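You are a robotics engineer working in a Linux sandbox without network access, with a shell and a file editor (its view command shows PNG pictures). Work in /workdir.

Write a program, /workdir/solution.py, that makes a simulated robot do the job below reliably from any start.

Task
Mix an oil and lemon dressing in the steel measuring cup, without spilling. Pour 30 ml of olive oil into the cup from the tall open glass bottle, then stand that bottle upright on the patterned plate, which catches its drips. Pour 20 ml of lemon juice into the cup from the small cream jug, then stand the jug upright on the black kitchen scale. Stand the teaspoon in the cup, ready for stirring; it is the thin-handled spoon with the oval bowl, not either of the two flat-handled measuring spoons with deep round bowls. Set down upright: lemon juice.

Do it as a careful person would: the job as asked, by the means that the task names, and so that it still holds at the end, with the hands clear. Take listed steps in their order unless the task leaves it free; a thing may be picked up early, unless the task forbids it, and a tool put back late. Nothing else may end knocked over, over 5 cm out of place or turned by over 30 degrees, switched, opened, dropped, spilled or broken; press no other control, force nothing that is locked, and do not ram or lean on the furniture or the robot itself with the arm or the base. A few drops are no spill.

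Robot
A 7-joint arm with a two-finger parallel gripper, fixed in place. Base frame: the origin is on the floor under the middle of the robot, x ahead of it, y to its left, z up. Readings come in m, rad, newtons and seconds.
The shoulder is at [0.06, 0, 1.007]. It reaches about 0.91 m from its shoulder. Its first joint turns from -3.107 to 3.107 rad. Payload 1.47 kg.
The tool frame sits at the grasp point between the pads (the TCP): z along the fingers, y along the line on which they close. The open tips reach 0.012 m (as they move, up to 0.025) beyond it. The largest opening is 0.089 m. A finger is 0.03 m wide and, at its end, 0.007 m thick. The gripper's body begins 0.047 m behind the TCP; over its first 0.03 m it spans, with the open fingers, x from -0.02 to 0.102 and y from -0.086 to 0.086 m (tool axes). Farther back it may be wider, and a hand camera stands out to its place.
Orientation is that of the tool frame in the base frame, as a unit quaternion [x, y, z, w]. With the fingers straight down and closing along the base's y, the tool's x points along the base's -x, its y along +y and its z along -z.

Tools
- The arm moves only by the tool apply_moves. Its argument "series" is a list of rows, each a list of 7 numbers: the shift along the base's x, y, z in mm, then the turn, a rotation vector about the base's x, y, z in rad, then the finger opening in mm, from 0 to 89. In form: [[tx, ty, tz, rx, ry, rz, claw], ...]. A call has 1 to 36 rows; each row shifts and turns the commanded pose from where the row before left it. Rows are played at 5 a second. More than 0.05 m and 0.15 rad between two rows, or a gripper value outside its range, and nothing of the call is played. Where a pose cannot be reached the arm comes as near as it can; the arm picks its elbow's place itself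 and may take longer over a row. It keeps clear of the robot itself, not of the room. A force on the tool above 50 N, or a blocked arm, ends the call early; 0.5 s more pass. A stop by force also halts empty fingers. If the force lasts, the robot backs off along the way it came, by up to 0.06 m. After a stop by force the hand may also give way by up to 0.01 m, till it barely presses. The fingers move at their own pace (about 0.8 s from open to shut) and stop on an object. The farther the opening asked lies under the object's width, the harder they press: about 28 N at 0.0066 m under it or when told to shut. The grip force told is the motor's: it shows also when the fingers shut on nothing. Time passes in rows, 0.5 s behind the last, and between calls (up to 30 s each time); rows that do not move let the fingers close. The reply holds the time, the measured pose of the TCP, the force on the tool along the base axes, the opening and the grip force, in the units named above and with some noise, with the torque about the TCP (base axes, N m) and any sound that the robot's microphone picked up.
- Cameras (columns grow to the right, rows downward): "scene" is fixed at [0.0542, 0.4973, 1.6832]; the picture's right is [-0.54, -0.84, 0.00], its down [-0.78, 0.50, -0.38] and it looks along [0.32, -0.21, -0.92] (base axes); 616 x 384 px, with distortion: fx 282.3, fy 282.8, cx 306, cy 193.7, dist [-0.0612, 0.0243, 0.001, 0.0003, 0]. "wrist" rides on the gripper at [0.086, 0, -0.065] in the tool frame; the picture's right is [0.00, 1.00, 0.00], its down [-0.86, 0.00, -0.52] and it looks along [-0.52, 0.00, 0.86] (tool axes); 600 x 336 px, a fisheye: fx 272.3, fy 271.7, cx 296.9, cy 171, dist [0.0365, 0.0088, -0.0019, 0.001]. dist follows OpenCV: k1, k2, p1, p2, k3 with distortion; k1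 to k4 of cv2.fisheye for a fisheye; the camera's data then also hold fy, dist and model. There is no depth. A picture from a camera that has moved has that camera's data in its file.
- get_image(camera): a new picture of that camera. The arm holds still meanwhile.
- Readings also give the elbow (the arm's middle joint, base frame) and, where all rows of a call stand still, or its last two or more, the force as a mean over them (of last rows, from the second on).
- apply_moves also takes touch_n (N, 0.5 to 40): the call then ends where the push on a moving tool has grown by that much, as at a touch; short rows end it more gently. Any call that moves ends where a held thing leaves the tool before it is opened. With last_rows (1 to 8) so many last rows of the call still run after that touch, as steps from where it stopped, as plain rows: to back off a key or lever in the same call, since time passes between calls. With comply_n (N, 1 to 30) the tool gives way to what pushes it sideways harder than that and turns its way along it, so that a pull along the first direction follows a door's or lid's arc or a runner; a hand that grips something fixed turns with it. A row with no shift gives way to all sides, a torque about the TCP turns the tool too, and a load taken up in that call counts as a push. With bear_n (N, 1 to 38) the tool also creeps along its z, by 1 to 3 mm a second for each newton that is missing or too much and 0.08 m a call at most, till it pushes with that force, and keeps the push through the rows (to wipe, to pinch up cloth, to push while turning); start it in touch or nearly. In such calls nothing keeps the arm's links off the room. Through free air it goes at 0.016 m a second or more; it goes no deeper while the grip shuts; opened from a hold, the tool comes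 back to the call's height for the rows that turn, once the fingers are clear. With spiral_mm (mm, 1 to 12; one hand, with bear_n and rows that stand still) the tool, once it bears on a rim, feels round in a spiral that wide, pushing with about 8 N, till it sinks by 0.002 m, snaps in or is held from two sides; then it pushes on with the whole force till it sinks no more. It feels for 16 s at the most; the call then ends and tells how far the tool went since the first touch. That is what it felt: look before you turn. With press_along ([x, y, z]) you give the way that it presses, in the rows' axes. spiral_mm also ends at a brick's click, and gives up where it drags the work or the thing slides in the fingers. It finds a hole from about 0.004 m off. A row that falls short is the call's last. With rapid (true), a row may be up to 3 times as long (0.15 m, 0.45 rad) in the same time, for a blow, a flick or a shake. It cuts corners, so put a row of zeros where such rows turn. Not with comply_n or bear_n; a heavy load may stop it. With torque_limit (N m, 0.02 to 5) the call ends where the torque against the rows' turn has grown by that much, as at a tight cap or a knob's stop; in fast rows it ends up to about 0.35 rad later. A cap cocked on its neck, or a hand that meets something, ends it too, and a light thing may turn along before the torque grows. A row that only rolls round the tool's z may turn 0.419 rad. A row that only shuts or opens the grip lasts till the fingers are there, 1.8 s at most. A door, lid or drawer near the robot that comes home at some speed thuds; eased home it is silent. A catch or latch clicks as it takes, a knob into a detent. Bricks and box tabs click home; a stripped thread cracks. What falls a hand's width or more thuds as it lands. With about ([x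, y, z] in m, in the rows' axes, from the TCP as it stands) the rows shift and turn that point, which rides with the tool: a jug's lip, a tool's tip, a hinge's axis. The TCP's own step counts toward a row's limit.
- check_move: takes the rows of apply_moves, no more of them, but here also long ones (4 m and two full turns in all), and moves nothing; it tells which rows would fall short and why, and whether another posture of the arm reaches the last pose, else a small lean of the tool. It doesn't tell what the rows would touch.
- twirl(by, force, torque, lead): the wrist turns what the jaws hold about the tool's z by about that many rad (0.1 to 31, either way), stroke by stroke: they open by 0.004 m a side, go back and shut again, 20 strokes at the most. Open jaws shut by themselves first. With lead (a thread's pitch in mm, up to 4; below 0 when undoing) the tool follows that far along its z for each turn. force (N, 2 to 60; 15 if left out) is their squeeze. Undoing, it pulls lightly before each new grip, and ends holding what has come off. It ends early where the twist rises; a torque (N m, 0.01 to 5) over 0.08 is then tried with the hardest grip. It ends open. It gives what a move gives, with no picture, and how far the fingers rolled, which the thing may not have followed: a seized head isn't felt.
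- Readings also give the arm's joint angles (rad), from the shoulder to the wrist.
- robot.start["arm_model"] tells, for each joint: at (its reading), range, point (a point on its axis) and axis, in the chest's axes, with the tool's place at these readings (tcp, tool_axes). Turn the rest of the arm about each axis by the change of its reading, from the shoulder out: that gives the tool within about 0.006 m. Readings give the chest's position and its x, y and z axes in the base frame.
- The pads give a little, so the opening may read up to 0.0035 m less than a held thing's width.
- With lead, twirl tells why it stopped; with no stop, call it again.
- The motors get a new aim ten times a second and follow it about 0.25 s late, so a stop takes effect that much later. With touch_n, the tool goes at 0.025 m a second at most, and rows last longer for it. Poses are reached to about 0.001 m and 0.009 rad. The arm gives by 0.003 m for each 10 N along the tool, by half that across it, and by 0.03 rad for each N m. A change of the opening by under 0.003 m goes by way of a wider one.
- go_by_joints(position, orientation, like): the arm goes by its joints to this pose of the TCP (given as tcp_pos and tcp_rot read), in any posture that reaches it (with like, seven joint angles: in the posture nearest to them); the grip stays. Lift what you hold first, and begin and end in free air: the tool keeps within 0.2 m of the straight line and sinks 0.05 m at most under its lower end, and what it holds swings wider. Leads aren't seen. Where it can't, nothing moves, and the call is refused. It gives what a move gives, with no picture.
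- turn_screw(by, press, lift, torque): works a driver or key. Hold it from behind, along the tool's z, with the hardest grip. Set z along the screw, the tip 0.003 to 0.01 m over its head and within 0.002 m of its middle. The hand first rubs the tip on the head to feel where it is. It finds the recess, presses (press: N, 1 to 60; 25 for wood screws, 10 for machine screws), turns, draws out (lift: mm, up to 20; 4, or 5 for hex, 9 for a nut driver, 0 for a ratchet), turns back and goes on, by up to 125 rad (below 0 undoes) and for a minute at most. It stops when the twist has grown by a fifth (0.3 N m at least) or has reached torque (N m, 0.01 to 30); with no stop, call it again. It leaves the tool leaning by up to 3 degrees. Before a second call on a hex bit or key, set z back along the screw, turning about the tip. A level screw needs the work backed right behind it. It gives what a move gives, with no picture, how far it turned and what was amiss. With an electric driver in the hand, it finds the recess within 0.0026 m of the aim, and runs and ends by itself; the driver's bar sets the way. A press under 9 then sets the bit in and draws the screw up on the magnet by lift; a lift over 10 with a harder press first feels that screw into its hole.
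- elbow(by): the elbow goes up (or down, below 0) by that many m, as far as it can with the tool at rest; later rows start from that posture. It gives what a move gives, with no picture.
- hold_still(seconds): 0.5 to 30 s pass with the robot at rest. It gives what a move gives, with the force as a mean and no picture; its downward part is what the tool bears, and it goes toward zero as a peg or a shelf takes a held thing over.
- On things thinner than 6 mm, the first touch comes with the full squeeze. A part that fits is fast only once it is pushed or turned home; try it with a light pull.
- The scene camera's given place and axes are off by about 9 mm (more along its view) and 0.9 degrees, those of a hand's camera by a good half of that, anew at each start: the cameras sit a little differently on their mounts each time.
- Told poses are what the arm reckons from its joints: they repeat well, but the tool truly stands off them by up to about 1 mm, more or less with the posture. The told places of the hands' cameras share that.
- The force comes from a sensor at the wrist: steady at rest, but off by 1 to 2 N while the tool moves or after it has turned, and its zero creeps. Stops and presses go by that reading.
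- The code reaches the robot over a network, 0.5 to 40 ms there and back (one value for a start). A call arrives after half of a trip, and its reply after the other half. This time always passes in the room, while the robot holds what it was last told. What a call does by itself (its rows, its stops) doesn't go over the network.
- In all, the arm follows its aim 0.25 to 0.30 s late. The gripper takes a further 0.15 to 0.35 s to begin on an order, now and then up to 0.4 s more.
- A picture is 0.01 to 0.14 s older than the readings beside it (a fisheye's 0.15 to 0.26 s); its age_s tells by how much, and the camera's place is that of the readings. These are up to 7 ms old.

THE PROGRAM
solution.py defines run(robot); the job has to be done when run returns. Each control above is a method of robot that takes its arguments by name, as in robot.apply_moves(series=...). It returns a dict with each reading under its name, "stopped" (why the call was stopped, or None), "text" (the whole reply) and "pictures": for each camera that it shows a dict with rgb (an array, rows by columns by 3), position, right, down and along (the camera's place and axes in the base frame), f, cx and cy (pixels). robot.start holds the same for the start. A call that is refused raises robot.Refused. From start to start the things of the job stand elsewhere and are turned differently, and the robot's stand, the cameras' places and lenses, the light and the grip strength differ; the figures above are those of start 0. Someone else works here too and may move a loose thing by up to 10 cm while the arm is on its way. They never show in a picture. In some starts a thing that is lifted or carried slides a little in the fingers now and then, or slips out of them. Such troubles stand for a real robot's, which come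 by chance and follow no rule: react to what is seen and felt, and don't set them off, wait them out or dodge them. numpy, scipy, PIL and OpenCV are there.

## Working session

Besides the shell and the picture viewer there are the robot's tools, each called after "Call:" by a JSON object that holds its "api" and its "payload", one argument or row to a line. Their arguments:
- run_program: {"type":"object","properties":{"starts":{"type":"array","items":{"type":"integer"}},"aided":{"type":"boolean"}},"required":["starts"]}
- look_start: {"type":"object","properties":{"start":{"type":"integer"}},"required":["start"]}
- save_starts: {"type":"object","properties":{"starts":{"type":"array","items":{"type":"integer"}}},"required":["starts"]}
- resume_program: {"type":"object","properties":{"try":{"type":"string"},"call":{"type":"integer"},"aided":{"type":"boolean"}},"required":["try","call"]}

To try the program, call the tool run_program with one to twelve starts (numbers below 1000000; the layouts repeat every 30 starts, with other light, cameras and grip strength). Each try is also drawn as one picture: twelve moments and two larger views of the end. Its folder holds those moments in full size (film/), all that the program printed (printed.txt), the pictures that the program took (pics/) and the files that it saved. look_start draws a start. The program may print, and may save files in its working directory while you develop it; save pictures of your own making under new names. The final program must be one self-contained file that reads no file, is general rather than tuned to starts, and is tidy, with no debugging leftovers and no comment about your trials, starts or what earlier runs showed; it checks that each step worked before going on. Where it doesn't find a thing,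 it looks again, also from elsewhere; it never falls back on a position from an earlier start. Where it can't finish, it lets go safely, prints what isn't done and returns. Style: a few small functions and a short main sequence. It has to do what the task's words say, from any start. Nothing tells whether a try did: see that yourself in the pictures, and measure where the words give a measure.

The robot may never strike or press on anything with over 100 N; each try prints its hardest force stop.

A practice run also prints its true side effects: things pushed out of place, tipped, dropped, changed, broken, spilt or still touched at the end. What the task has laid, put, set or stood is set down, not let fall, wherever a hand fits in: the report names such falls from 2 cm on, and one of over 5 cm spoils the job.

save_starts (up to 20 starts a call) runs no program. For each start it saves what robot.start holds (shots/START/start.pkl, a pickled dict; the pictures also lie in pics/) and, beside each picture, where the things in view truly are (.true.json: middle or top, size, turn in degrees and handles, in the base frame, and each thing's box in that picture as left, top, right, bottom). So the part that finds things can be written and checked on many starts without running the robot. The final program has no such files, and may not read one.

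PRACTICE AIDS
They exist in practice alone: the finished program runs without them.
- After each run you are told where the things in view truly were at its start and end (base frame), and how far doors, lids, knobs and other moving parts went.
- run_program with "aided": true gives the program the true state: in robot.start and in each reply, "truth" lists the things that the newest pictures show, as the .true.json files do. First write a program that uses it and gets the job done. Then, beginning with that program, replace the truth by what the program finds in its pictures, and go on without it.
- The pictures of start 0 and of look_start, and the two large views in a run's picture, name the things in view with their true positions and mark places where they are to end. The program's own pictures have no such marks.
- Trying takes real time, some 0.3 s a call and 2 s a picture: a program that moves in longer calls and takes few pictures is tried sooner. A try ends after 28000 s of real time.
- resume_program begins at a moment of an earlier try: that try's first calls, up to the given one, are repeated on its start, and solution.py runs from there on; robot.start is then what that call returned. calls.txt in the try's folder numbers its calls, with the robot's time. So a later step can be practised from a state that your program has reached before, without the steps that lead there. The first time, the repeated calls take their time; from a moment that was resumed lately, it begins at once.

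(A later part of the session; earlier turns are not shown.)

```bash
cd /workdir && cat src/f_task.py
```

```text
# ---------------------------------------------------------------- the job

STANDOFF = shift(0, 0, -0.11)
NEAR = dict(bottle=shift(0, 0, -0.055), jug=shift(0, 0, -0.055), spoon=shift(0, 0, -0.03))
OPENINGS = dict(bottle=OPEN, jug=0.086, spoon=0.018)
LEANS = dict(bottle=5 * DEG, jug=20 * DEG, spoon=5 * DEG)   # from so far it rights itself when it is let go
FOOT = 0.029                                                # the radius that either vessel stands on
STANDS = dict(scale=((0.01, 0, 0.018), (0.025, 0.01, 0)), plate=((0, 0, 0.0065), (0.008, 0.008, 0)))    # place and leeway
SPOON_TIP = shift(-0.0233, 0, -0.009)


def round_the_bottle(count):
    """Ways to hold a thing, as poses of the tool in its frame, and what speaks against each."""
    return shift(0, 0, 0.105) @ pointing(np.pi / 2 * RNG.choice([-1, 1], count), uniform(2, 12, count) * DEG), np.zeros(count)


def through_the_handle(count):
    aside, pitch = uniform(-12, 8, count) * DEG, uniform(8, 26, count) * DEG
    height = 0.059 + 0.048 * np.sin(aside) * np.tan(pitch)      # keeps the finger in the middle of the loop
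    return shift(0, 0, height) @ pointing((np.pi / 2 + aside) * RNG.choice([-1, 1], count), pitch), 2 * np.abs(aside) + 1.5 * pitch


def over_the_rim(count):
    aside = uniform(-40, 40, count) * DEG
    return shift(0, 0, 0.07) @ pointing(aside + np.pi * RNG.integers(2, size=count), np.pi / 2), 0.5 * np.abs(aside)


def across_the_spoon(count, place=-0.074, leeway=-0.034):
    (along, across), flip = RNG.normal(0, 0.2, (2, count)).clip(-0.4, 0.4), RNG.integers(2, size=count)
    aside = uniform(-1.5, 1, count).clip(0)
    tips = shift(place + leeway * aside + 0.02 * along, 0, 0.0005 + 0.015 * (np.abs(np.sin(along)) + np.abs(np.sin(across))))
    hand = turn(X, across) @ turn(Y, -along) @ pointing(np.pi * flip, np.pi / 2) @ shift(0, 0, -0.025)
    return tips @ hand, 2.5 * np.abs(along) + 10 * np.abs(across) + 0.5 * flip + aside


GRIPS = dict(bottle=round_the_bottle, jug=through_the_handle, spoon=across_the_spoon)


class Cook(Kitchen):
    """The add_ methods each extend routes by a stage of the job; the others do the job."""

    def approaches(self, name, grips, spin=0.0, count=4000):
        """Routes that begin before a thing, in any posture.  spin: as if it were turned by up to so much."""
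        grip, cost = grips(count)
        thing = self.poses[name] @ turn(Z, uniform(-spin, spin, count))
        aside = (SHOULDER - place_of(thing)) * (1, 1, 0) * uniform(0, 0.13 * (name == "spoon"), (count, 1))
        aside[:, 2] = uniform(0, 0.04 * (name == "jug"), count)
        return Routes.anywhere(self.arm.model, shift(aside) @ thing @ grip @ STANDOFF, thing=thing, grip=grip, entry=grip,
                               aside=aside, cost=cost + 3 * norm(aside, axis=1))

    def add_grasp(self, routes, name, lift=0.12):
        others = self.obstacles(name)
        routes.follow("before", [shift(routes.aside) @ routes.thing @ routes.grip @ STANDOFF], self.obstacles())
        goal, close = routes.thing @ routes.grip, dict(least=0.003, opening=self.gape, touching=self.obstacles())
        routes.follow("grasp", [goal @ NEAR[name], goal], others[name == "spoon":], **close)
        routes.follow("lift", [shift(lift / 4 * Z) @ routes.pose, shift(lift * Z + routes.aside * (1, 1, 0)) @ routes.pose], others[1:], **close)

    def add_turn(self, routes, goal):
        """Turn the jug where it stands, either way round."""
        count, begin = routes.branch(500), routes.pose @ inv(routes.grip)
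        spin = wrapped(heading(goal[:3, 0]) - heading(begin[:, :3, 0]))
        spin -= 2 * np.pi * np.sign(spin) * RNG.integers(2, size=count)
        others = self.obstacles("jug")
        routes.follow("to_rest", [begin @ turn(Z, spin * part) @ routes.grip for part in (0.33, 0.67, 1)], others[1:], BALLS["jug"], least=0.003)
        routes.follow("leave", [goal @ routes.grip, goal @ routes.grip @ STANDOFF], others)

    def add_pour(self, routes, liquid):
        count, name = routes.branch(1500), liquid.vessel
        routes.spot = shift(0, 0, 0.065 + uniform(0, 0.03, count)) @ turn(Z, uniform(-np.pi, np.pi, count))
        routes.cost = routes.cost + 20 * (routes.spot[:, 2, 3] - 0.065)
        routes.spot = shift(place_of(self.poses["cup"])) @ routes.spot
        way = dict(obstacles=self.obstacles(name), load=BALLS[name], opening=WIDTHS[name])
        routes.carry("to_cup", shift(0, 0, 0.06) @ liquid.tipped(routes.spot, 0) @ shift(-0.3 * liquid.tall, 0, 0), **way)
        angles = np.linspace(0, liquid.poised, 4)[1:]
        routes.follow("poise", [shift(0, 0, 0.02) @ liquid.tipped(routes.spot, angle) @ routes.grip for angle in angles], **way)
        angles = [liquid.onset - 8, liquid.onset, liquid.steepest, liquid.onset, liquid.onset - 8]
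        routes.follow("pour", [liquid.tipped(routes.spot, angle) @ routes.grip for angle in angles], **way)
        routes.follow("unpoise", [*routes.poise.swapaxes(0, 1)[::-1], routes.to_cup[:, -1]], **way)

    def add_set_down(self, routes, name, stand):
        """stand: the plate, the scale, or the thing itself for the place where it stood.  A vessel that has
        pivoted in the fingers may be brought down on the far edge of its foot, which keeps the wrist up."""
        count, ahead = routes.branch(1500), turn(Z, heading(routes.grip[:, :3, 2]))
        place, leeway = STANDS.get(stand, ((0, 0, 0), (0, 0, 0)))
        aside = uniform(-1, 1, (count, 3)) * leeway
        place = place_of(self.poses[stand] @ shift(place + aside))
        spin = heading(place - SHOULDER) - heading(ahead[:, :3, 0]) + RNG.normal(0, 1, count) * RNG.choice([0.15, 1.2], count)
        if name == "spoon":
            spin[:] = heading(self.poses[stand][:3, 0])
        pivot = (routes.grip - routes.entry)[:, 2, 2].clip(0, 0.75 * LEANS[name])
        edge, lean = ahead @ shift(FOOT, 0, 0), pivot * uniform(-0.5, 1.5, count).clip(0, 1)
        routes.rest, routes.cost = shift(place) @ turn(Z, spin), routes.cost + 15 * norm(aside, axis=1) + 5 * lean
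        routes.landing, others = routes.rest @ edge @ turn(Y, lean) @ inv(edge), self.obstacles(name)
        routes.carry("to_rest", shift(0, 0, 0.045) @ routes.landing, others, BALLS[name], opening=WIDTHS[name])
        free = routes.rest @ routes.entry
        routes.follow("leave", [routes.landing @ routes.grip, free, free @ STANDOFF], others[name == "spoon":], least=0.003, opening=self.gape)

    def add_spoon_in_cup(self, routes):
        count, way = routes.branch(1500), dict(load=BALLS["spoon"], opening=WIDTHS["spoon"])
        floor = shift(place_of(self.poses["cup"])) @ turn(Z, uniform(-np.pi, np.pi, count)) @ shift(0.012, 0, 0.006)
        routes.rest = floor @ turn(Y, 54 * DEG) @ SPOON_TIP
        routes.carry("to_cup", floor @ shift(-0.002, 0, 0.16), self.obstacles(), **way)
        routes.follow("upend", [shift(0, 0, 0.1) @ routes.rest @ routes.grip], self.obstacles(), **way)
        routes.follow("leave", [routes.rest @ routes.grip, routes.rest @ routes.grip @ STANDOFF], self.obstacles(), least=0.002, opening=0.03)

    @staticmethod
    def plan(begin, *stages):
        """The best route through the stages, out of those that begin() makes."""
        for _ in range(3):
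            with suppress(NoWay):
                routes = begin()
                for stage in stages:
                    stage(routes)
                return routes.best()
        raise NoWay

    def line_up(self, name, aside, stages):
        """Bring the open fingers close to a thing, looking on the way whether it is still there."""
        def from_here():
            routes = self.routes()
            routes.thing, routes.aside = self.poses[name][None], aside
            return routes

        arm = self.arm
        for _ in range(5):
            self.locate(name)
            route = self.plan(from_here, *stages)
            astray = norm(gap(arm.pose, route.before[0, 0])[0])
            arm.go(route.before[0])
            if astray < 0.015:
                arm.opening = self.gape
                arm.go(route.grasp[0, :1], 0.06)
                if self.locate(name) < 0.01:
                    return route
                arm.go(route.before[0])
        raise Trouble(f"the {name} does not stay in its place")

    def take(self, name, *later, grips=None, gape=None, lift=0.12, worst=-np.inf):
        """Pick a thing up in a way that allows the later stages."""
        self.gape = gape or OPENINGS[name]
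        arm, stages = self.arm, [lambda routes: self.add_grasp(routes, name, lift), *later]
        route = self.plan(lambda: self.approaches(name, grips or GRIPS[name], np.pi * (name == "bottle")), *stages)
        route.keep(route.score() > worst)
        arm.swing(route.first[0], self.obstacles())
        self.poses[name], self.grip, self.entry = route.thing[0], route.grip[0], route.grip[0]
        route = self.line_up(name, route.aside, stages)
        goal = self.poses[name] @ self.grip
        if name == "spoon":     # the fingertips have to be right on the counter
            arm.go([goal @ shift(0, 0, -0.008)], 0.04)
            arm.glide([goal @ shift(0, 0, 0.004)], 0.006, touch_n=2.5)
            arm.play([shift(0, 0, 0.0005) @ arm.pose])
        else:
            arm.go([goal], 0.025, touch_n=8)
        arm.open_to(0)
        if not self.grips(name):
            raise Trouble(f"the fingers did not close on the {name}")
        self.note_hold(name)
        arm.go(route.lift[0], 0.08)
        self.look()

    def find_again(self, name, radius, *later):
        """Look at a thing past the held one, from a safe height and if need be from several places."""
        def views():
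            return self.viewpoints(name, ring(radius, 30), (28, 80), (0.22, 0.55), 20, 0.085)

        arm = self.arm
        for _ in range(3):
            try:
                way, back = self.plan(views, *later).look[0], []
            except NoWay:
                way = self.plan(views).look[0]
                back = [way[0], arm.pose]
            arm.go(way)
            found = self.find(name, [self.look()])
            if back:
                arm.go(back)
            if found:
                return
        raise Trouble(f"the {name} is not to be seen where it was")

    def turn_jug(self, *later):
        """Turn the jug so that the hand can get at it from the side."""
        goal = self.plan(lambda: self.approaches("jug", through_the_handle, np.pi), lambda routes: self.add_grasp(routes, "jug"), *later).thing[0]
        self.take("jug", lambda routes: self.add_turn(routes, goal), grips=over_the_rim, lift=0.012)
        goal = shift(place_of(self.poses["jug"]) - place_of(goal)) @ goal
        self.arm.go(self.plan(self.routes, lambda routes: self.add_turn(routes, goal)).to_rest[0])
        self.look()
        if not self.let_down(goal[2, 3]):
            raise Trouble("the jug does not stand")

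    def move_spoon(self):
        """Take the spoon by its bowl, back to where it lay at first."""
        self.take("spoon", lambda routes: self.add_set_down(routes, "spoon", "home"), grips=partial(across_the_spoon, place=0, leeway=0.016), gape=0.04)
        self.put("home")

    def pick_up(self, name, *later):
        """Make sure of a thing and take it.  The jug or the spoon is moved first if the hand can't well get at it."""
        remedy = partial(self.turn_jug, *later) if name == "jug" else self.move_spoon if "home" in self.poses else None
        self.confirm(name)
        for step in [partial(self.take, name, *later, worst=-2.2), remedy] if remedy else []:
            try:
                step()
            except NoWay:
                if self.held:
                    raise
            if self.held:
                return
        self.take(name, *later)

    def pour(self, liquid, stand):
        arm, name = self.arm, liquid.vessel
        stages = lambda routes: self.add_pour(routes, liquid), lambda routes: self.add_set_down(routes, name, stand)
        self.pick_up(name, *stages)
        liquid.unsettle(1)
        for _ in range(4):
            self.need_firm_hold()
            self.find_again("cup", 60, *stages)
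            self.need_firm_hold()
            route = self.plan(self.routes, *stages)
            arm.go([*route.to_cup[0], *route.poise[0]])
            try:
                with suppress(NoWay):
                    if self.dose(liquid, route.spot[0]):
                        return
            finally:
                arm.go(route.unpoise[0])
        raise Trouble(f"the cup and the {name} do not keep their places")

    def dose(self, liquid, spot):
        """Pour a little at a time and read the level in between.  Tells whether the amount is in; it gives up
        before that if the cup has moved, or the vessel far in the fingers."""
        arm, poised, grip = self.arm, self.arm.pose, self.grip
        via, view = self.plan(lambda: self.viewpoints("cup", ring(42, 64), (47, 58), (0.11, 0.25), liquid.poised + 4, 0.014)).look[0]
        liquid.new_view()
        while liquid.pours < 20:
            arm.go([via, view])
            reading = self.read_cup()
            arm.go([via, poised])
            if not reading:
                return False
            liquid.compare(*reading)
            if liquid.missing() < 1.2:
                return True
            if norm(gap(grip, self.grip)[0]) > 0.018:
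                return False
            self.tip(liquid, shift((place_of(self.poses["cup"]) - place_of(spot)) * (1, 1, 0)) @ spot)
            arm.go([poised])
        raise Trouble(f"too little comes out of the {self.held}")

    def read_cup(self):
        """The level in the cup, if that is still in its place."""
        picture, last = self.look(), self.poses["cup"]
        fits = [CLOSE_UPS["cup"].settle([picture], last, [0.003, 0.003, 0.002, 0, 0, 0.03], rounds=18) for _ in range(3)]
        cup, match = max(fits, key=lambda fit: fit[1])
        if match < 0.4 or norm(gap(last, cup)[0]) > 0.01:
            return None
        self.poses["cup"] = shift(0, 0, last[2, 3] - cup[2, 3]) @ cup
        return read_level(picture, place_of(cup))

    def tip(self, liquid, spot):
        """One small pour, reckoned by how far the vessel truly leans."""
        def tilting(*short):
            routes, degrees = self.routes(), liquid.next_tilt()
            poses = [liquid.tipped(spot, degrees - less) @ self.grip for less in short]
            routes.follow("tilt", poses, self.obstacles(), least=0, opening=arm.width())
            return poses

        arm = self.arm
        for _ in range(3):
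            arm.go(tilting(9))
            self.look()
            self.need_firm_hold()
            liquid.unsettle(0.7 * np.sqrt(self.slides))
            way, self.slides = tilting(8, 4, 0), 0
            arm.go(way[:-1])
            if not self.has_shifted():
                break
        arm.go(way[-1:], 0.02)
        degrees = np.arccos(self.held_pose()[2, 2]) / DEG
        seconds = 0 if self.has_shifted() else liquid.next_stay(degrees)
        time.sleep(seconds)
        arm.go(way[-2::-1])
        liquid.unsettle(self.has_shifted())
        liquid.add(degrees, seconds)

    def set_down(self, name, stand):
        """Stand a vessel on the plate or the scale, and see from above that it is well on it."""
        def stage(routes):
            self.add_set_down(routes, name, stand)

        if not self.held:
            self.pick_up(name, stage)
        self.find_again(stand, 85, stage)
        self.put(stand)
        self.confirm(stand)
        if norm(gap(self.poses[stand] @ shift(STANDS[stand][0]), self.poses[name])[0]) > 0.04:
            raise Trouble(f"the {name} is not in the middle of the {stand}")

    def put(self, stand):
        """Put the held thing on a stand, or back where it stood if that is its own name."""
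        for _ in range(4):
            route = self.plan(self.routes, lambda routes: self.add_set_down(routes, self.held, stand))
            self.arm.go(route.to_rest[0])
            self.look()
            if self.let_down(route.rest[0, 2, 3]):
                return
        raise Trouble(f"the {self.held} does not stand")

    def let_down(self, level):
        """Lower the held thing until it stands at a level, and let go of it.  Tells whether it came to that."""
        arm, above, touched, leeway = self.arm, self.arm.pose, False, 0
        for _ in range(4):
            pose = self.held_pose()
            lean = norm(pose[:2, 2])
            height = pose[2, 3] - FOOT * lean - level
            if lean > LEANS[self.held]:
                break
            if touched and height < leeway:
                self.release(upright(pose, level))
                return True
            touched = arm.glide([shift(0, 0, -height - 0.012) @ arm.pose], 0.012, touch_n=3)
            leeway = 0.012 if pose[2, 3] - self.held_pose()[2, 3] < 0.002 else 0.004        # a jerk can pass for a touch, but hardly twice
            self.look()
        arm.go([above], 0.05)
        return False

    def release(self, rest):
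        """Open the fingers, draw them back the way they came and see that the thing stays."""
        arm, name, free = self.arm, self.held, rest @ self.entry
        self.poses[name], self.held = rest, None
        arm.open_to(self.gape)
        arm.go([free], 0.025)
        arm.go([free @ NEAR[name]], 0.04)
        arm.go([free @ STANDOFF])
        if self.locate(name) > 0.03:
            raise Trouble(f"the {name} did not stay where it was put")

    def stand_spoon(self):
        arm = self.arm
        if self.ruled_out["spoon"] and self.spoon_in_cup():
            return
        self.pick_up("spoon", self.add_spoon_in_cup)
        self.poses.setdefault("home", self.poses["spoon"])
        self.find_again("cup", 60, self.add_spoon_in_cup)
        route = self.plan(self.routes, self.add_spoon_in_cup)
        arm.go([*route.to_cup[0], *route.upend[0]], 0.18)
        arm.go([shift(0, 0, 0.03) @ route.leave[0, 0]], 0.06)
        arm.glide([route.leave[0, 0]], 0.02, touch_n=3)
        self.look()
        self.lose()
        arm.open_to(0.03)
        arm.go([arm.pose @ STANDOFF], 0.08)
        arm.open_to(OPEN)
        if not any(self.spoon_in_cup() for _ in range(3)):
            raise Trouble("the spoon is not to be seen in the cup")

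    def spoon_in_cup(self, count=20000):
        """Look whether a handle leans on the rim."""
        picture = self.look_over("cup")
        tips = turn(Z, uniform(-np.pi, np.pi, count)) @ shift(uniform((0, -0.012, 0.002), (0.028, 0.012, 0.012), (count, 3)))
        if not self.find("cup", [picture]):
            return False
        poses = shift(place_of(self.poses["cup"])) @ tips @ turn(Y, uniform(38, 58, count) * DEG) @ SPOON_TIP
        return CLOSE_UPS["spoon"].pick([picture], poses, 0.001, [0.001, 0.001, 0.001, 0, 0.01, 0.01])[1] > 0.4

    def let_go(self):
        """Put back what the hand holds, and draw back from it."""
        arm = self.arm
        if self.held and self.grips(self.held):
            self.put(self.held)
        elif self.held:
            self.lose()
        if arm.model.clearance(arm.joints()[None], self.obstacles())[0] < 0.01:
            arm.open_to(max(arm.opening, min(OPEN, arm.width() * 1.5 + 0.01)))
            arm.glide([arm.pose @ STANDOFF], 0.05)
        arm.open_to(OPEN)

    def attempt(self, step, *arguments):
        """Do a step.  Whenever it goes wrong, let go, look over everything anew and begin it again."""
        for tries in range(6):
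            try:
                if tries or not self.poses:
                    self.let_go()
                    self.survey()
                step(*arguments)
                return True
            except Trouble as trouble:
                print(f"Trouble: {trouble}.")
        return False

    def finish(self):
        """Leave the hand empty and clear, if need be by lowering what it holds where it is."""
        arm = self.arm
        for _ in range(2):
            try:
                return self.let_go()
            except Trouble:
                if self.held:
                    pose = self.held_pose()
                    arm.glide([upright(pose, pose[2, 3]) @ self.grip], 0.06)
                    arm.glide([upright(pose, COUNTER - 0.01) @ self.grip], 0.025, touch_n=4)
                    self.lose()
                    arm.open_to(self.gape)
                    arm.glide([arm.pose @ STANDOFF], 0.05)


def run(robot):
    cook = Cook(robot)
    oil = Liquid("bottle", amount=30, before=0, lip=(0.015, 0, 0.268), tall=0.27, poised=62, onset=83.85, doubt=0.25, steepest=89,
                 drain=25, slowness=3.5, most=18, absorbs=0, faint=2, jump=0, sticks=0)
    juice = Liquid("jug", amount=20, before=30, lip=(0.033, 0, 0.1), tall=0.085, poised=45, onset=66.8, doubt=0.9, steepest=82,
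                   drain=3.25, slowness=0.9, most=10, absorbs=2, faint=0.7, jump=-0.0009, sticks=3.5)
    steps = [("pour the oil", cook.pour, oil, "plate"),
             ("stand the bottle on the plate", cook.set_down, "bottle", "plate"),
             ("pour the lemon juice", cook.pour, juice, "scale"),
             ("stand the jug on the scale", cook.set_down, "jug", "scale"),
             ("stand the teaspoon in the cup", cook.stand_spoon)]
    while steps and cook.attempt(*steps[0][1:]):
        steps.pop(0)
    cook.finish()
    print(f"Poured about {oil.poured.mean():.0f} ml of oil and {juice.poured.mean():.0f} ml of lemon juice.")
    if steps:
        print("Not done: " + "; ".join(step[0] for step in steps) + ".")
```

```bash
cd /workdir && cat src/e_kitchen.py src/e_liquid.py
```

```text
# ---------------------------------------------------------------- what stands where

LOW_THINGS = (0, 0, 2, COUNTER + 0.015)
ANYTHING = [(*place_of(shift(SHOULDER) @ turn(Z, a) @ shift(0.52, 0, 0))[:2], 0.3, 1.17) for a in np.arange(-100, 101, 20) * DEG]
WITHIN_REACH, BEFORE_THE_SCALE, NEARBY = ((-0.1, -1), (1.05, 1)), ((-0.7, -0.65), (0.05, 0.5)), ((-0.13, -0.13), (0.13, 0.13))
FOOTPRINTS = dict(      # upright cylinders: x and y in the thing's frame, radius, top
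    bottle=[(0, 0, 0.033, 0.268)], cup=[(0, 0, 0.044, 0.065), (-0.056, 0, 0.013, 0.062)],
    jug=[(0, 0, 0.04, 0.1), (-0.048, 0, 0.012, 0.092), (-0.066, 0, 0.012, 0.088)], plate=[(0, 0, 0.115, 0.021)],
    scale=[(x, y, 0.052, 0.02) for x in (-0.064, 0, 0.064) for y in (-0.04, 0.04)],
    spoon=[], home=[], salt=[(0, 0, 0.044, 0.046)], bowl=[(0, 0, 0.12, 0.095)])
FIXTURES = [            # in the frame of the scale, which faces away from the wall: cupboards, wall, things along it
    (19.84, 0, 20, -1.49), (20.16, 0, 20, 2), (0.17, -0.38, 0.1, 1.09), (0.2, -0.75, 0.27, 1.27), (0.2, 0.4, 0.2, 0.97)]
BALLS = dict(
    bottle=np.array([(0, 0, z, 0.034) for z in (0.025, 0.06, 0.095, 0.13, 0.165)] + [(0, 0, z, 0.015) for z in (0.21, 0.235, 0.257)]),
    jug=np.array([(0, 0, 0.036, 0.038), (0, 0, 0.072, 0.03), (0.028, 0, 0.094, 0.01), (-0.052, 0, 0.055, 0.028)]),
    spoon=np.array([(0.007, 0, 0.007, 0.016), (-0.028, 0, 0.01, 0.008), (-0.058, 0, 0.01, 0.006), (-0.108, 0, 0.004, 0.007)]))
WIDTHS = dict(bottle=0.063, jug=0.074, spoon=0.007)
PLAY = dict(            # how far a vessel can slide in the fingers, pivot between them and twist about its axis
    bottle=[(-0.075, -0.3, 0), (0.002, 0.3, 0)], jug=[(-0.016, -0.55, -0.1), (0.001, 0.55, 0.1)])
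PINCH = dict(bottle=0, jug=-0.014)      # where the pads bear on it, counted from their middle
WEDGE = dict(bottle=0, jug=24)          # how far its taper tilts it towards its lip for each m that they close


def overhead(azimuth, wrist=1.5):
    """A posture with the hand high over the counter, looking down."""
    return np.array([azimuth, -0.4, 0, 1.75, 0, wrist, 0])


def in_sight(cameras, points, balls):
    """For each pose of the wrist camera, whether all points are in its picture and none behind its balls."""
    rays = points - place_of(cameras)[:, None]
    far = norm(rays, axis=2, keepdims=True)
    _, down, along = np.moveaxis(rays / far @ cameras[:, :3, :3], -1, 0)
    framed = (along > 0.56) & (np.abs(down / np.sinc(np.arccos(along) / np.pi)) < 0.56)
    centres = balls[..., :3] - place_of(cameras)[:, None]
    depth = rays / far @ centres.swapaxes(1, 2)
    hidden = (depth > 0) & (depth < far) & ((centres ** 2).sum(2)[:, None] - depth ** 2 < balls[:, None, :, 3] ** 2)
    return framed.all(1) & ~hidden.any((1, 2))


class Kitchen:
    """Knows where the things stand and how the hand holds one, and looks to keep that true."""

    def __init__(self, robot):
        self.arm, self.mount = Arm(robot), None
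        self.poses, self.fixtures, self.ruled_out = {}, [], {name: [] for name in SHAPES}
        self.held, self.firm, self.slides = None, True, 0
        self.gape = self.span = self.first_span = OPEN              # the fingers' opening around a thing, and on it
        self.grip = self.first_grip = self.entry = np.eye(4)        # the tool's pose in the frame of the held thing

    def cylinders(self, name):
        pose = self.poses[name]
        return [(*place_of(pose @ shift(x, y, 0))[:2], radius, pose[2, 3] + top) for x, y, radius, top in FOOTPRINTS[name]]

    def obstacles(self, *but):
        return [LOW_THINGS, *self.fixtures] + [each for name in self.poses if name not in (self.held, *but) for each in self.cylinders(name)]

    def hand(self):
        """Balls that cover the fingers and what they hold, in the tool frame."""
        load = carried_balls(inv(self.grip), BALLS[self.held]) if self.held else np.zeros((0, 4))
        return np.vstack([hand_balls(self.arm.width())[len(PALM):], load])

    def hidden(self):
        """Balls that cover all that the hand hides from its camera, in the base frame."""
        y, tip = self.arm.width() / 2, 0.025 - 1.6 * self.arm.width() ** 2
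        finger = [(0.012, y + 0.01, tip - 0.048, 0.012), (0.012, y + 0.024, tip - 0.057, 0.012), (0.012, y + 0.004, tip - 0.001, 0.007),
                  (0, y + 0.004, tip - 0.001, 0.007), (-0.012, y + 0.004, tip - 0.001, 0.007), (0, y + 0.005, tip - 0.019, 0.012)]
        return carried_balls(self.arm.pose, np.vstack([self.hand(), *mirrored(finger)]))

    def held_pose(self):
        return self.arm.measured() @ inv(self.grip)

    def grips(self, name):
        return 0.2 * WIDTHS[name] < self.arm.width() < self.gape - 0.004

    def lose(self):
        """The held thing is out of the fingers.  If it has to be looked for, then under the hand."""
        name, pose, self.held = self.held, self.held_pose(), None
        self.poses[name] = upright(pose, COUNTER)
        return name

    def from_the_side(self):
        return self.held and self.entry[2, 2] > -0.8

    def look(self):
        """A picture from where the hand is.  It also tells how the hand holds what it holds."""
        data = self.arm.shoot()
        if self.held and not self.grips(self.held):
            raise Trouble(f"the {self.lose()} slipped out of the fingers")
        if self.from_the_side():
            self.check_hold(Picture(data, self.mount))
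        return Picture(data, self.mount, self.hidden())

    def note_hold(self, name):
        """Note how the fingers have closed on a thing."""
        self.held, self.firm, self.slides = name, True, 0
        self.span = self.first_span = self.arm.width()
        if self.from_the_side():
            picture, spread = Picture(self.arm.shoot(), self.mount), [0.0005, 0.001, 0.0005, 0.002, 0.002, 0.02 * (name == "jug")]
            poses = picture.tool @ inv(self.grip) @ shift(RNG.normal(0, (0.0005, 0.003, 0.0005), (500, 3)))
            self.grip = self.first_grip = inv(CLOSE_UPS[name].pick([picture], poses, 0.0005, spread)[0]) @ picture.tool

    def check_hold(self, picture):
        """Follow a vessel that slides or pivots in the fingers."""
        def pinch(grip):
            return shift(0, 0, grip[2, 3] + PINCH[name]) @ turn(Z, np.arctan(self.entry[1, 1] / self.entry[0, 1]))

        def guesses(grip, span, part):
            slide, pivot, twist = part * uniform(*PLAY[name], (2500, 3)).T
            change = turn(X, pivot) @ turn(Y, WEDGE[name] * (span - self.arm.width())) @ turn(Z, twist) @ shift(0, 0, slide)
            return tool @ inv(grip) @ pinch(grip) @ change @ inv(pinch(grip))

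        name, shape, tool = self.held, CLOSE_UPS[self.held], picture.tool
        poses = np.vstack([guesses(self.first_grip, self.first_span, 1), guesses(self.grip, self.span, 0.35)])
        pose, match = shape.pick([picture], poses, 0.0005, [0.0003, 0.0003, 0.001, 0.015, 0, 0.015 * (name == "jug")], pinch(self.grip))
        still = shape.settle([picture], tool @ inv(self.grip), [0.0003, 0.0003, 0.0003, 0, 0, 0], rounds=4)[1]
        if match > 0.3 and (match > 1.18 * still or self.has_shifted()):
            self.grip, self.span, self.slides = inv(pose) @ tool, self.arm.width(), self.slides + 1
        self.firm = max(match, still) > 0.3 and self.grip[2, 3] - self.first_grip[2, 3] < dict(bottle=0.035, jug=0.015)[name]

    def has_shifted(self):
        return abs(self.arm.width() - self.span) > 0.0003

    def need_firm_hold(self):
        if not self.firm:
            raise Trouble(f"the {self.held} has slid too far in the fingers")

    def find(self, name, pictures, origin=None, area=NEARBY):
        """Search an area for a thing, near its last place unless told otherwise.  Tells whether it is there."""
        shape, last = SHAPES[name], self.poses[name] if origin is None else origin
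        beside = [other for other, pose in self.poses.items() if other not in (name, self.held) and abs(pose[2, 3] - last[2, 3]) < 0.002]
        margin, least = (0, dict(spoon=0.35, cup=0.38).get(name, 0.28)) if len(pictures) == 1 else (0.015, 0.28)
        avoid = [(x, y, radius + margin) for other in beside for x, y, radius, _ in self.cylinders(other)]
        pose, match = shape.search(pictures, last, *area, avoid + self.ruled_out[name])
        if origin is None:
            unmoved, _ = shape.settle(pictures, last, UPRIGHT)
            trust = shape.trust(pictures, unmoved)
            if trust > max(least, match * (0.88 if norm(gap(last, pose)[0]) < 0.05 else 0.65)):
                pose, match = unmoved, trust
        if match < least:
            return False
        spin = wrapped(heading(last[:3, 0]) - heading(pose[:3, 0]))
        self.poses[name] = pose @ turn(Z, dict(scale=np.pi * (abs(spin) > np.pi / 2), bottle=spin).get(name, 0))
        return True

    def locate(self, name):
        """Look where a thing is now.  Tells how far that is from where it was taken to be."""
        before = self.poses[name]
        if not self.find(name, [self.look()]):
            raise Trouble(f"the {name} is not to be seen where it was")
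        step, rotvec = gap(before, self.poses[name])
        return max(norm(step), 0.05 * norm(rotvec))

    def look_over(self, name, count=1500):
        """A picture of a thing from above, taken with the empty hand."""
        model, here, place = self.arm.model, self.arm.joints(), place_of(self.poses[name])
        cameras = pointing(uniform(-np.pi, np.pi, count), uniform(60, 90, count) * DEG) @ turn(Z, uniform(0, np.pi, count))
        poses = shift(place) @ cameras @ shift(0, 0, -uniform(0.3, 0.42, count)) @ inv(CAMERA)
        seeds = here + uniform(-0.3, 1.3, (count, 1)).clip(0, 1) * (overhead(heading(place - SHOULDER)) - here)
        q, error = model.reach(seeds, poses, 20, 1e-3)
        routes = Routes(model, q, cost=np.abs(norm(q - here, axis=1) - 0.5))
        routes.keep((error < 1e-3) & (model.freedom(q) > 0.15) & (model.clearance(q, self.obstacles()) > 0.05))
        self.arm.swing(routes.best().q[0], self.obstacles())
        return self.look()

    def confirm(self, name):
        """Look at a thing from close above.  If it is not there, the next survey looks elsewhere."""
        if not any(self.find(name, [self.look_over(name)], self.poses[name]) for _ in range(2)):
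            self.ruled_out[name] = self.ruled_out[name][-1:] + [(*place_of(self.poses[name])[:2], 0.07)]
            raise Trouble(f"the {name} is not where it seemed to be")
        self.ruled_out[name] = []

    def survey(self):
        """Look over the counter from above, each time from other places, and find everything on it."""
        arm, views, first = self.arm, [], self.mount is None
        aside = 0 if first else uniform(-10, 10)
        sweep = [overhead((azimuth + aside) * DEG, 1.5 if azimuth % 40 else 1.2) for azimuth in range(-80, 81, 20)]
        for joints in sweep if arm.joints()[0] < 0 else sweep[::-1]:
            arm.swing(joints, self.obstacles() + ([] if "bottle" in self.poses else ANYTHING))
            views.append((arm.shoot(), self.hidden()))
        if first:
            self.mount = mounting([Picture(data) for data, _ in views])
        self.identify(views, first)
        self.fixtures = self.fixtures or [(*place_of(self.poses["scale"] @ shift(x, y, 0))[:2], *size) for x, y, *size in FIXTURES]

    def identify(self, views, first):
        pictures = [Picture(data, self.mount, balls) for data, balls in views]
        for name in SHAPES:
            anywhere = (self.poses["scale"], BEFORE_THE_SCALE) if name != "scale" else (shift(0, 0, COUNTER), WITHIN_REACH)
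            if name not in self.poses or self.ruled_out[name]:
                self.find(name, pictures, *anywhere)
            elif name != "spoon":       # that is better seen from close by
                self.find(name, pictures)
            if name not in ("bowl", "salt", *self.poses):
                raise Trouble(f"the {name} is nowhere to be seen")
            if first and name == "plate":
                self.mount = self.mount @ aiming(pictures, self.poses)
                pictures = [Picture(data, self.mount, balls) for data, balls in views]
                self.poses = {name: SHAPES[name].settle(pictures, pose, UPRIGHT)[0] for name, pose in self.poses.items()}

    def routes(self, count=1):
        """Routes that begin where the arm is."""
        return Routes(self.arm.model, np.tile(self.arm.joints(), (count, 1)), grip=np.tile(self.grip, (count, 1, 1)),
                      entry=np.tile(self.entry, (count, 1, 1)), actual=True)

    def viewpoints(self, name, circle, elevation, distance, tilt, lowest=0.008, count=40000):
        """Routes to poses from which the camera sees a circle on a thing past the held one, which leans
        by tilt at the most and stays that much above the counter."""
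        begin, target = self.arm.pose, place_of(self.poses[name]) + 0.03 * Z
        swing = heading(target - SHOULDER) - heading(place_of(begin) - SHOULDER)
        poses = turn(Z, RNG.normal(swing * uniform(0, 1, count), 0.6)) @ turn(RNG.normal(0, 0.4, (count, 3))) @ begin
        rays = (poses @ CAMERA @ turn(np.c_[uniform(-0.2, 0.45, count), uniform(-0.85, 0.85, count), np.zeros(count)]))[:, :3, 2]
        far, steep = uniform(*distance, count), np.arcsin(-rays[:, 2]) / DEG
        poses[:, :3, 3] += target - rays * far[:, None] - place_of(poses @ CAMERA)
        fit = ((poses @ inv(self.grip))[:, 2, 2] > np.cos(tilt * DEG)) & (steep > elevation[0]) & (steep < elevation[1])
        poses, far, balls = poses[fit], far[fit], carried_balls(poses[fit], self.hand())
        routes = self.routes(len(poses))
        step, rotvec = gap(begin, poses)
        bow = norm(step, axis=1, keepdims=True) * uniform(0, 0.8, (len(poses), 1))
        routes.via = moved(begin, step / 2 + bow * (place_of(begin) + step / 2 - SHOULDER), rotvec / 2)
        routes.goal, routes.cost = poses, 1.3 * np.log(far) + bow[:, 0] + 0.5 * norm(np.hstack([step, rotvec]), axis=1)
        routes.keep(in_sight(poses @ CAMERA, carried(self.poses[name], circle[::6, :3] / 1000), balls) & (clear_of(balls, [LOW_THINGS]) > lowest))
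        routes.best(700)
        routes.follow("look", [routes.via, routes.goal], self.obstacles(), BALLS[self.held], opening=self.arm.width())
        return routes


# ---------------------------------------------------------------- the level in the cup, and how much has been poured

FLOOR, TAPER = 0.0265, 0.2206       # the cup's inner radius at its floor, and how that grows with the height
MENISCUS = 0.0027                   # how far above its depth the oil is seen to end on the wall
HEIGHTS = np.arange(-0.008, 0.034, 0.0001)


def depth(ml):
    return (np.cbrt(FLOOR ** 3 + 3e-6 * TAPER * ml / np.pi) - FLOOR) / TAPER


def read_level(picture, cup):
    """The height on the cup's far wall at which a dark, greenish tint gives way to bright steel, and how much
    more of each colour than of green that tint takes away."""
    angle, height = np.meshgrid(heading(cup - picture.position) + np.linspace(-0.9, 0.9, 60), HEIGHTS)
    radius = FLOOR + TAPER * (height - 0.0015)
    pixel = picture.pixel(cup + np.dstack([radius * np.cos(angle), radius * np.sin(angle), height]))
    wall = np.dstack([picture.sample(picture.colour[..., k], pixel) for k in range(3)])
    tint = ndimage.gaussian_filter1d(wall - np.median(wall[-60:], 0), 4, axis=0)
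    edge = max(40, np.cumsum(np.median(tint @ (-1, 2, -1), 1).clip(0, 0.1) - 0.05).argmax())
    step = edge - 12 + np.median(np.gradient(tint.mean(2), axis=0), 1)[edge - 12:edge + 13].argmax()
    loss = -np.median(tint[edge - 40:edge - 15].mean(0), 0)
    return HEIGHTS[[edge, step]].mean(), loss - loss[1]


@dataclass
class Liquid:
    """A liquid, its vessel, and a cloud of guesses at what has been poured.  Tilts are in degrees."""
    vessel: str
    amount: float       # ml to pour
    before: float       # ml that are in the cup by then
    lip: tuple          # in the vessel's frame
    tall: float         # how far the vessel hangs below its lip
    poised: float       # a tilt at which nothing runs
    onset: float        # about where it begins to run, give or take the doubt
    doubt: float
    steepest: float
    drain: float        # ml that are free to run for each degree beyond the onset
    slowness: float     # seconds in which most of them do
    most: float         # ml in one pour
    absorbs: int        # the colour that it takes away in the cup: 0 for red, 2 for blue
    faint: float        # ml that may not show yet
    jump: float         # how the line on the wall moves as soon as they do
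    sticks: float       # ml for which that line may stay where it is

    def __post_init__(self, count=8000):
        self.poured, self.shown = np.zeros((2, count))
        self.zero, self.onsets = np.full(count, MENISCUS), np.full(count, self.onset)
        self.times, self.jumps = self.slowness * RNG.lognormal(0, 0.2, count), self.jump * RNG.normal(1, 0.35, count)
        self.pours, self.plain = 0, -0.025

    def tipped(self, spot, degrees):
        """The vessel's pose with its lip over the spot, as low as its body allows."""
        height = max(0.02, self.tall * np.cos(degrees * DEG))
        return spot @ shift(0, 0, height) @ turn(Y, degrees * DEG) @ shift(-np.array(self.lip))

    def missing(self):
        return self.amount - self.poured.mean()

    def unsettle(self, part):
        self.onsets = self.onsets + part * self.doubt * RNG.standard_t(4, len(self.onsets))

    def new_view(self):
        """From another place the same level reads a little differently."""
        self.zero = self.zero + RNG.normal(0, 0.001 if self.before else 0.00025, len(self.zero))

    def gain(self, degrees, seconds):
        """What runs out while the vessel goes to a tilt, stays there so long and comes back."""
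        return np.maximum(0, (degrees - self.onsets) * self.drain - self.poured) * (1 - np.exp(-(seconds + 0.45) / self.times))

    def choose(self, options, gains):
        """The first option that may give all that is missing, and likely gives some of it."""
        want, (likely, high) = min(self.missing() + 0.1, self.most), np.percentile(gains, [50, 95], axis=1)
        return options[np.argmax(np.r_[((high > want) & (likely > 0.2 * want))[:-1], True])]

    def stay(self):
        return self.slowness * min(self.missing(), self.most) / 40

    def next_tilt(self):
        degrees = np.arange(self.poised, self.steepest, 0.05)
        return self.choose(degrees, self.gain(degrees[:, None], self.stay()))

    def next_stay(self, degrees):
        seconds = np.linspace(0, 1.7 * self.stay(), 40)
        return self.choose(seconds, self.gain(degrees, seconds[:, None]))

    def add(self, degrees, seconds):
        """Add a pour to the guesses."""
        self.unsettle(0.25)
        count = len(self.poured)
        gain = self.gain(degrees + RNG.normal(0, 0.4 * self.doubt, count), seconds) * RNG.lognormal(0, 0.12, count)
        self.poured = self.poured + gain
        self.shown = np.where(gain > RNG.exponential(self.sticks, count), self.poured, self.shown)
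        self.pours += 1

    def compare(self, height, loss):
        """Keep the guesses that agree with a reading of the cup.  An empty cup shows no sharp line."""
        if self.before and not self.pours:
            self.plain = loss[self.absorbs]
        shows = height > 0.005 and loss[self.absorbs] > self.plain + 0.04
        line = self.zero + depth(self.before + self.shown) + self.jumps * (self.poured > 0)
        weight = (1 + ((line - height) / (0.00055 if shows or self.before else 0.004)) ** 2) ** -2.5
        weight *= 0.01 + (self.poured > 0 if shows else np.exp(-self.poured / self.faint))
        kept = RNG.choice(len(weight), len(weight), p=weight / weight.sum())
        vars(self).update({name: rows[kept] for name, rows in vars(self).items() if isinstance(rows, np.ndarray)})
```

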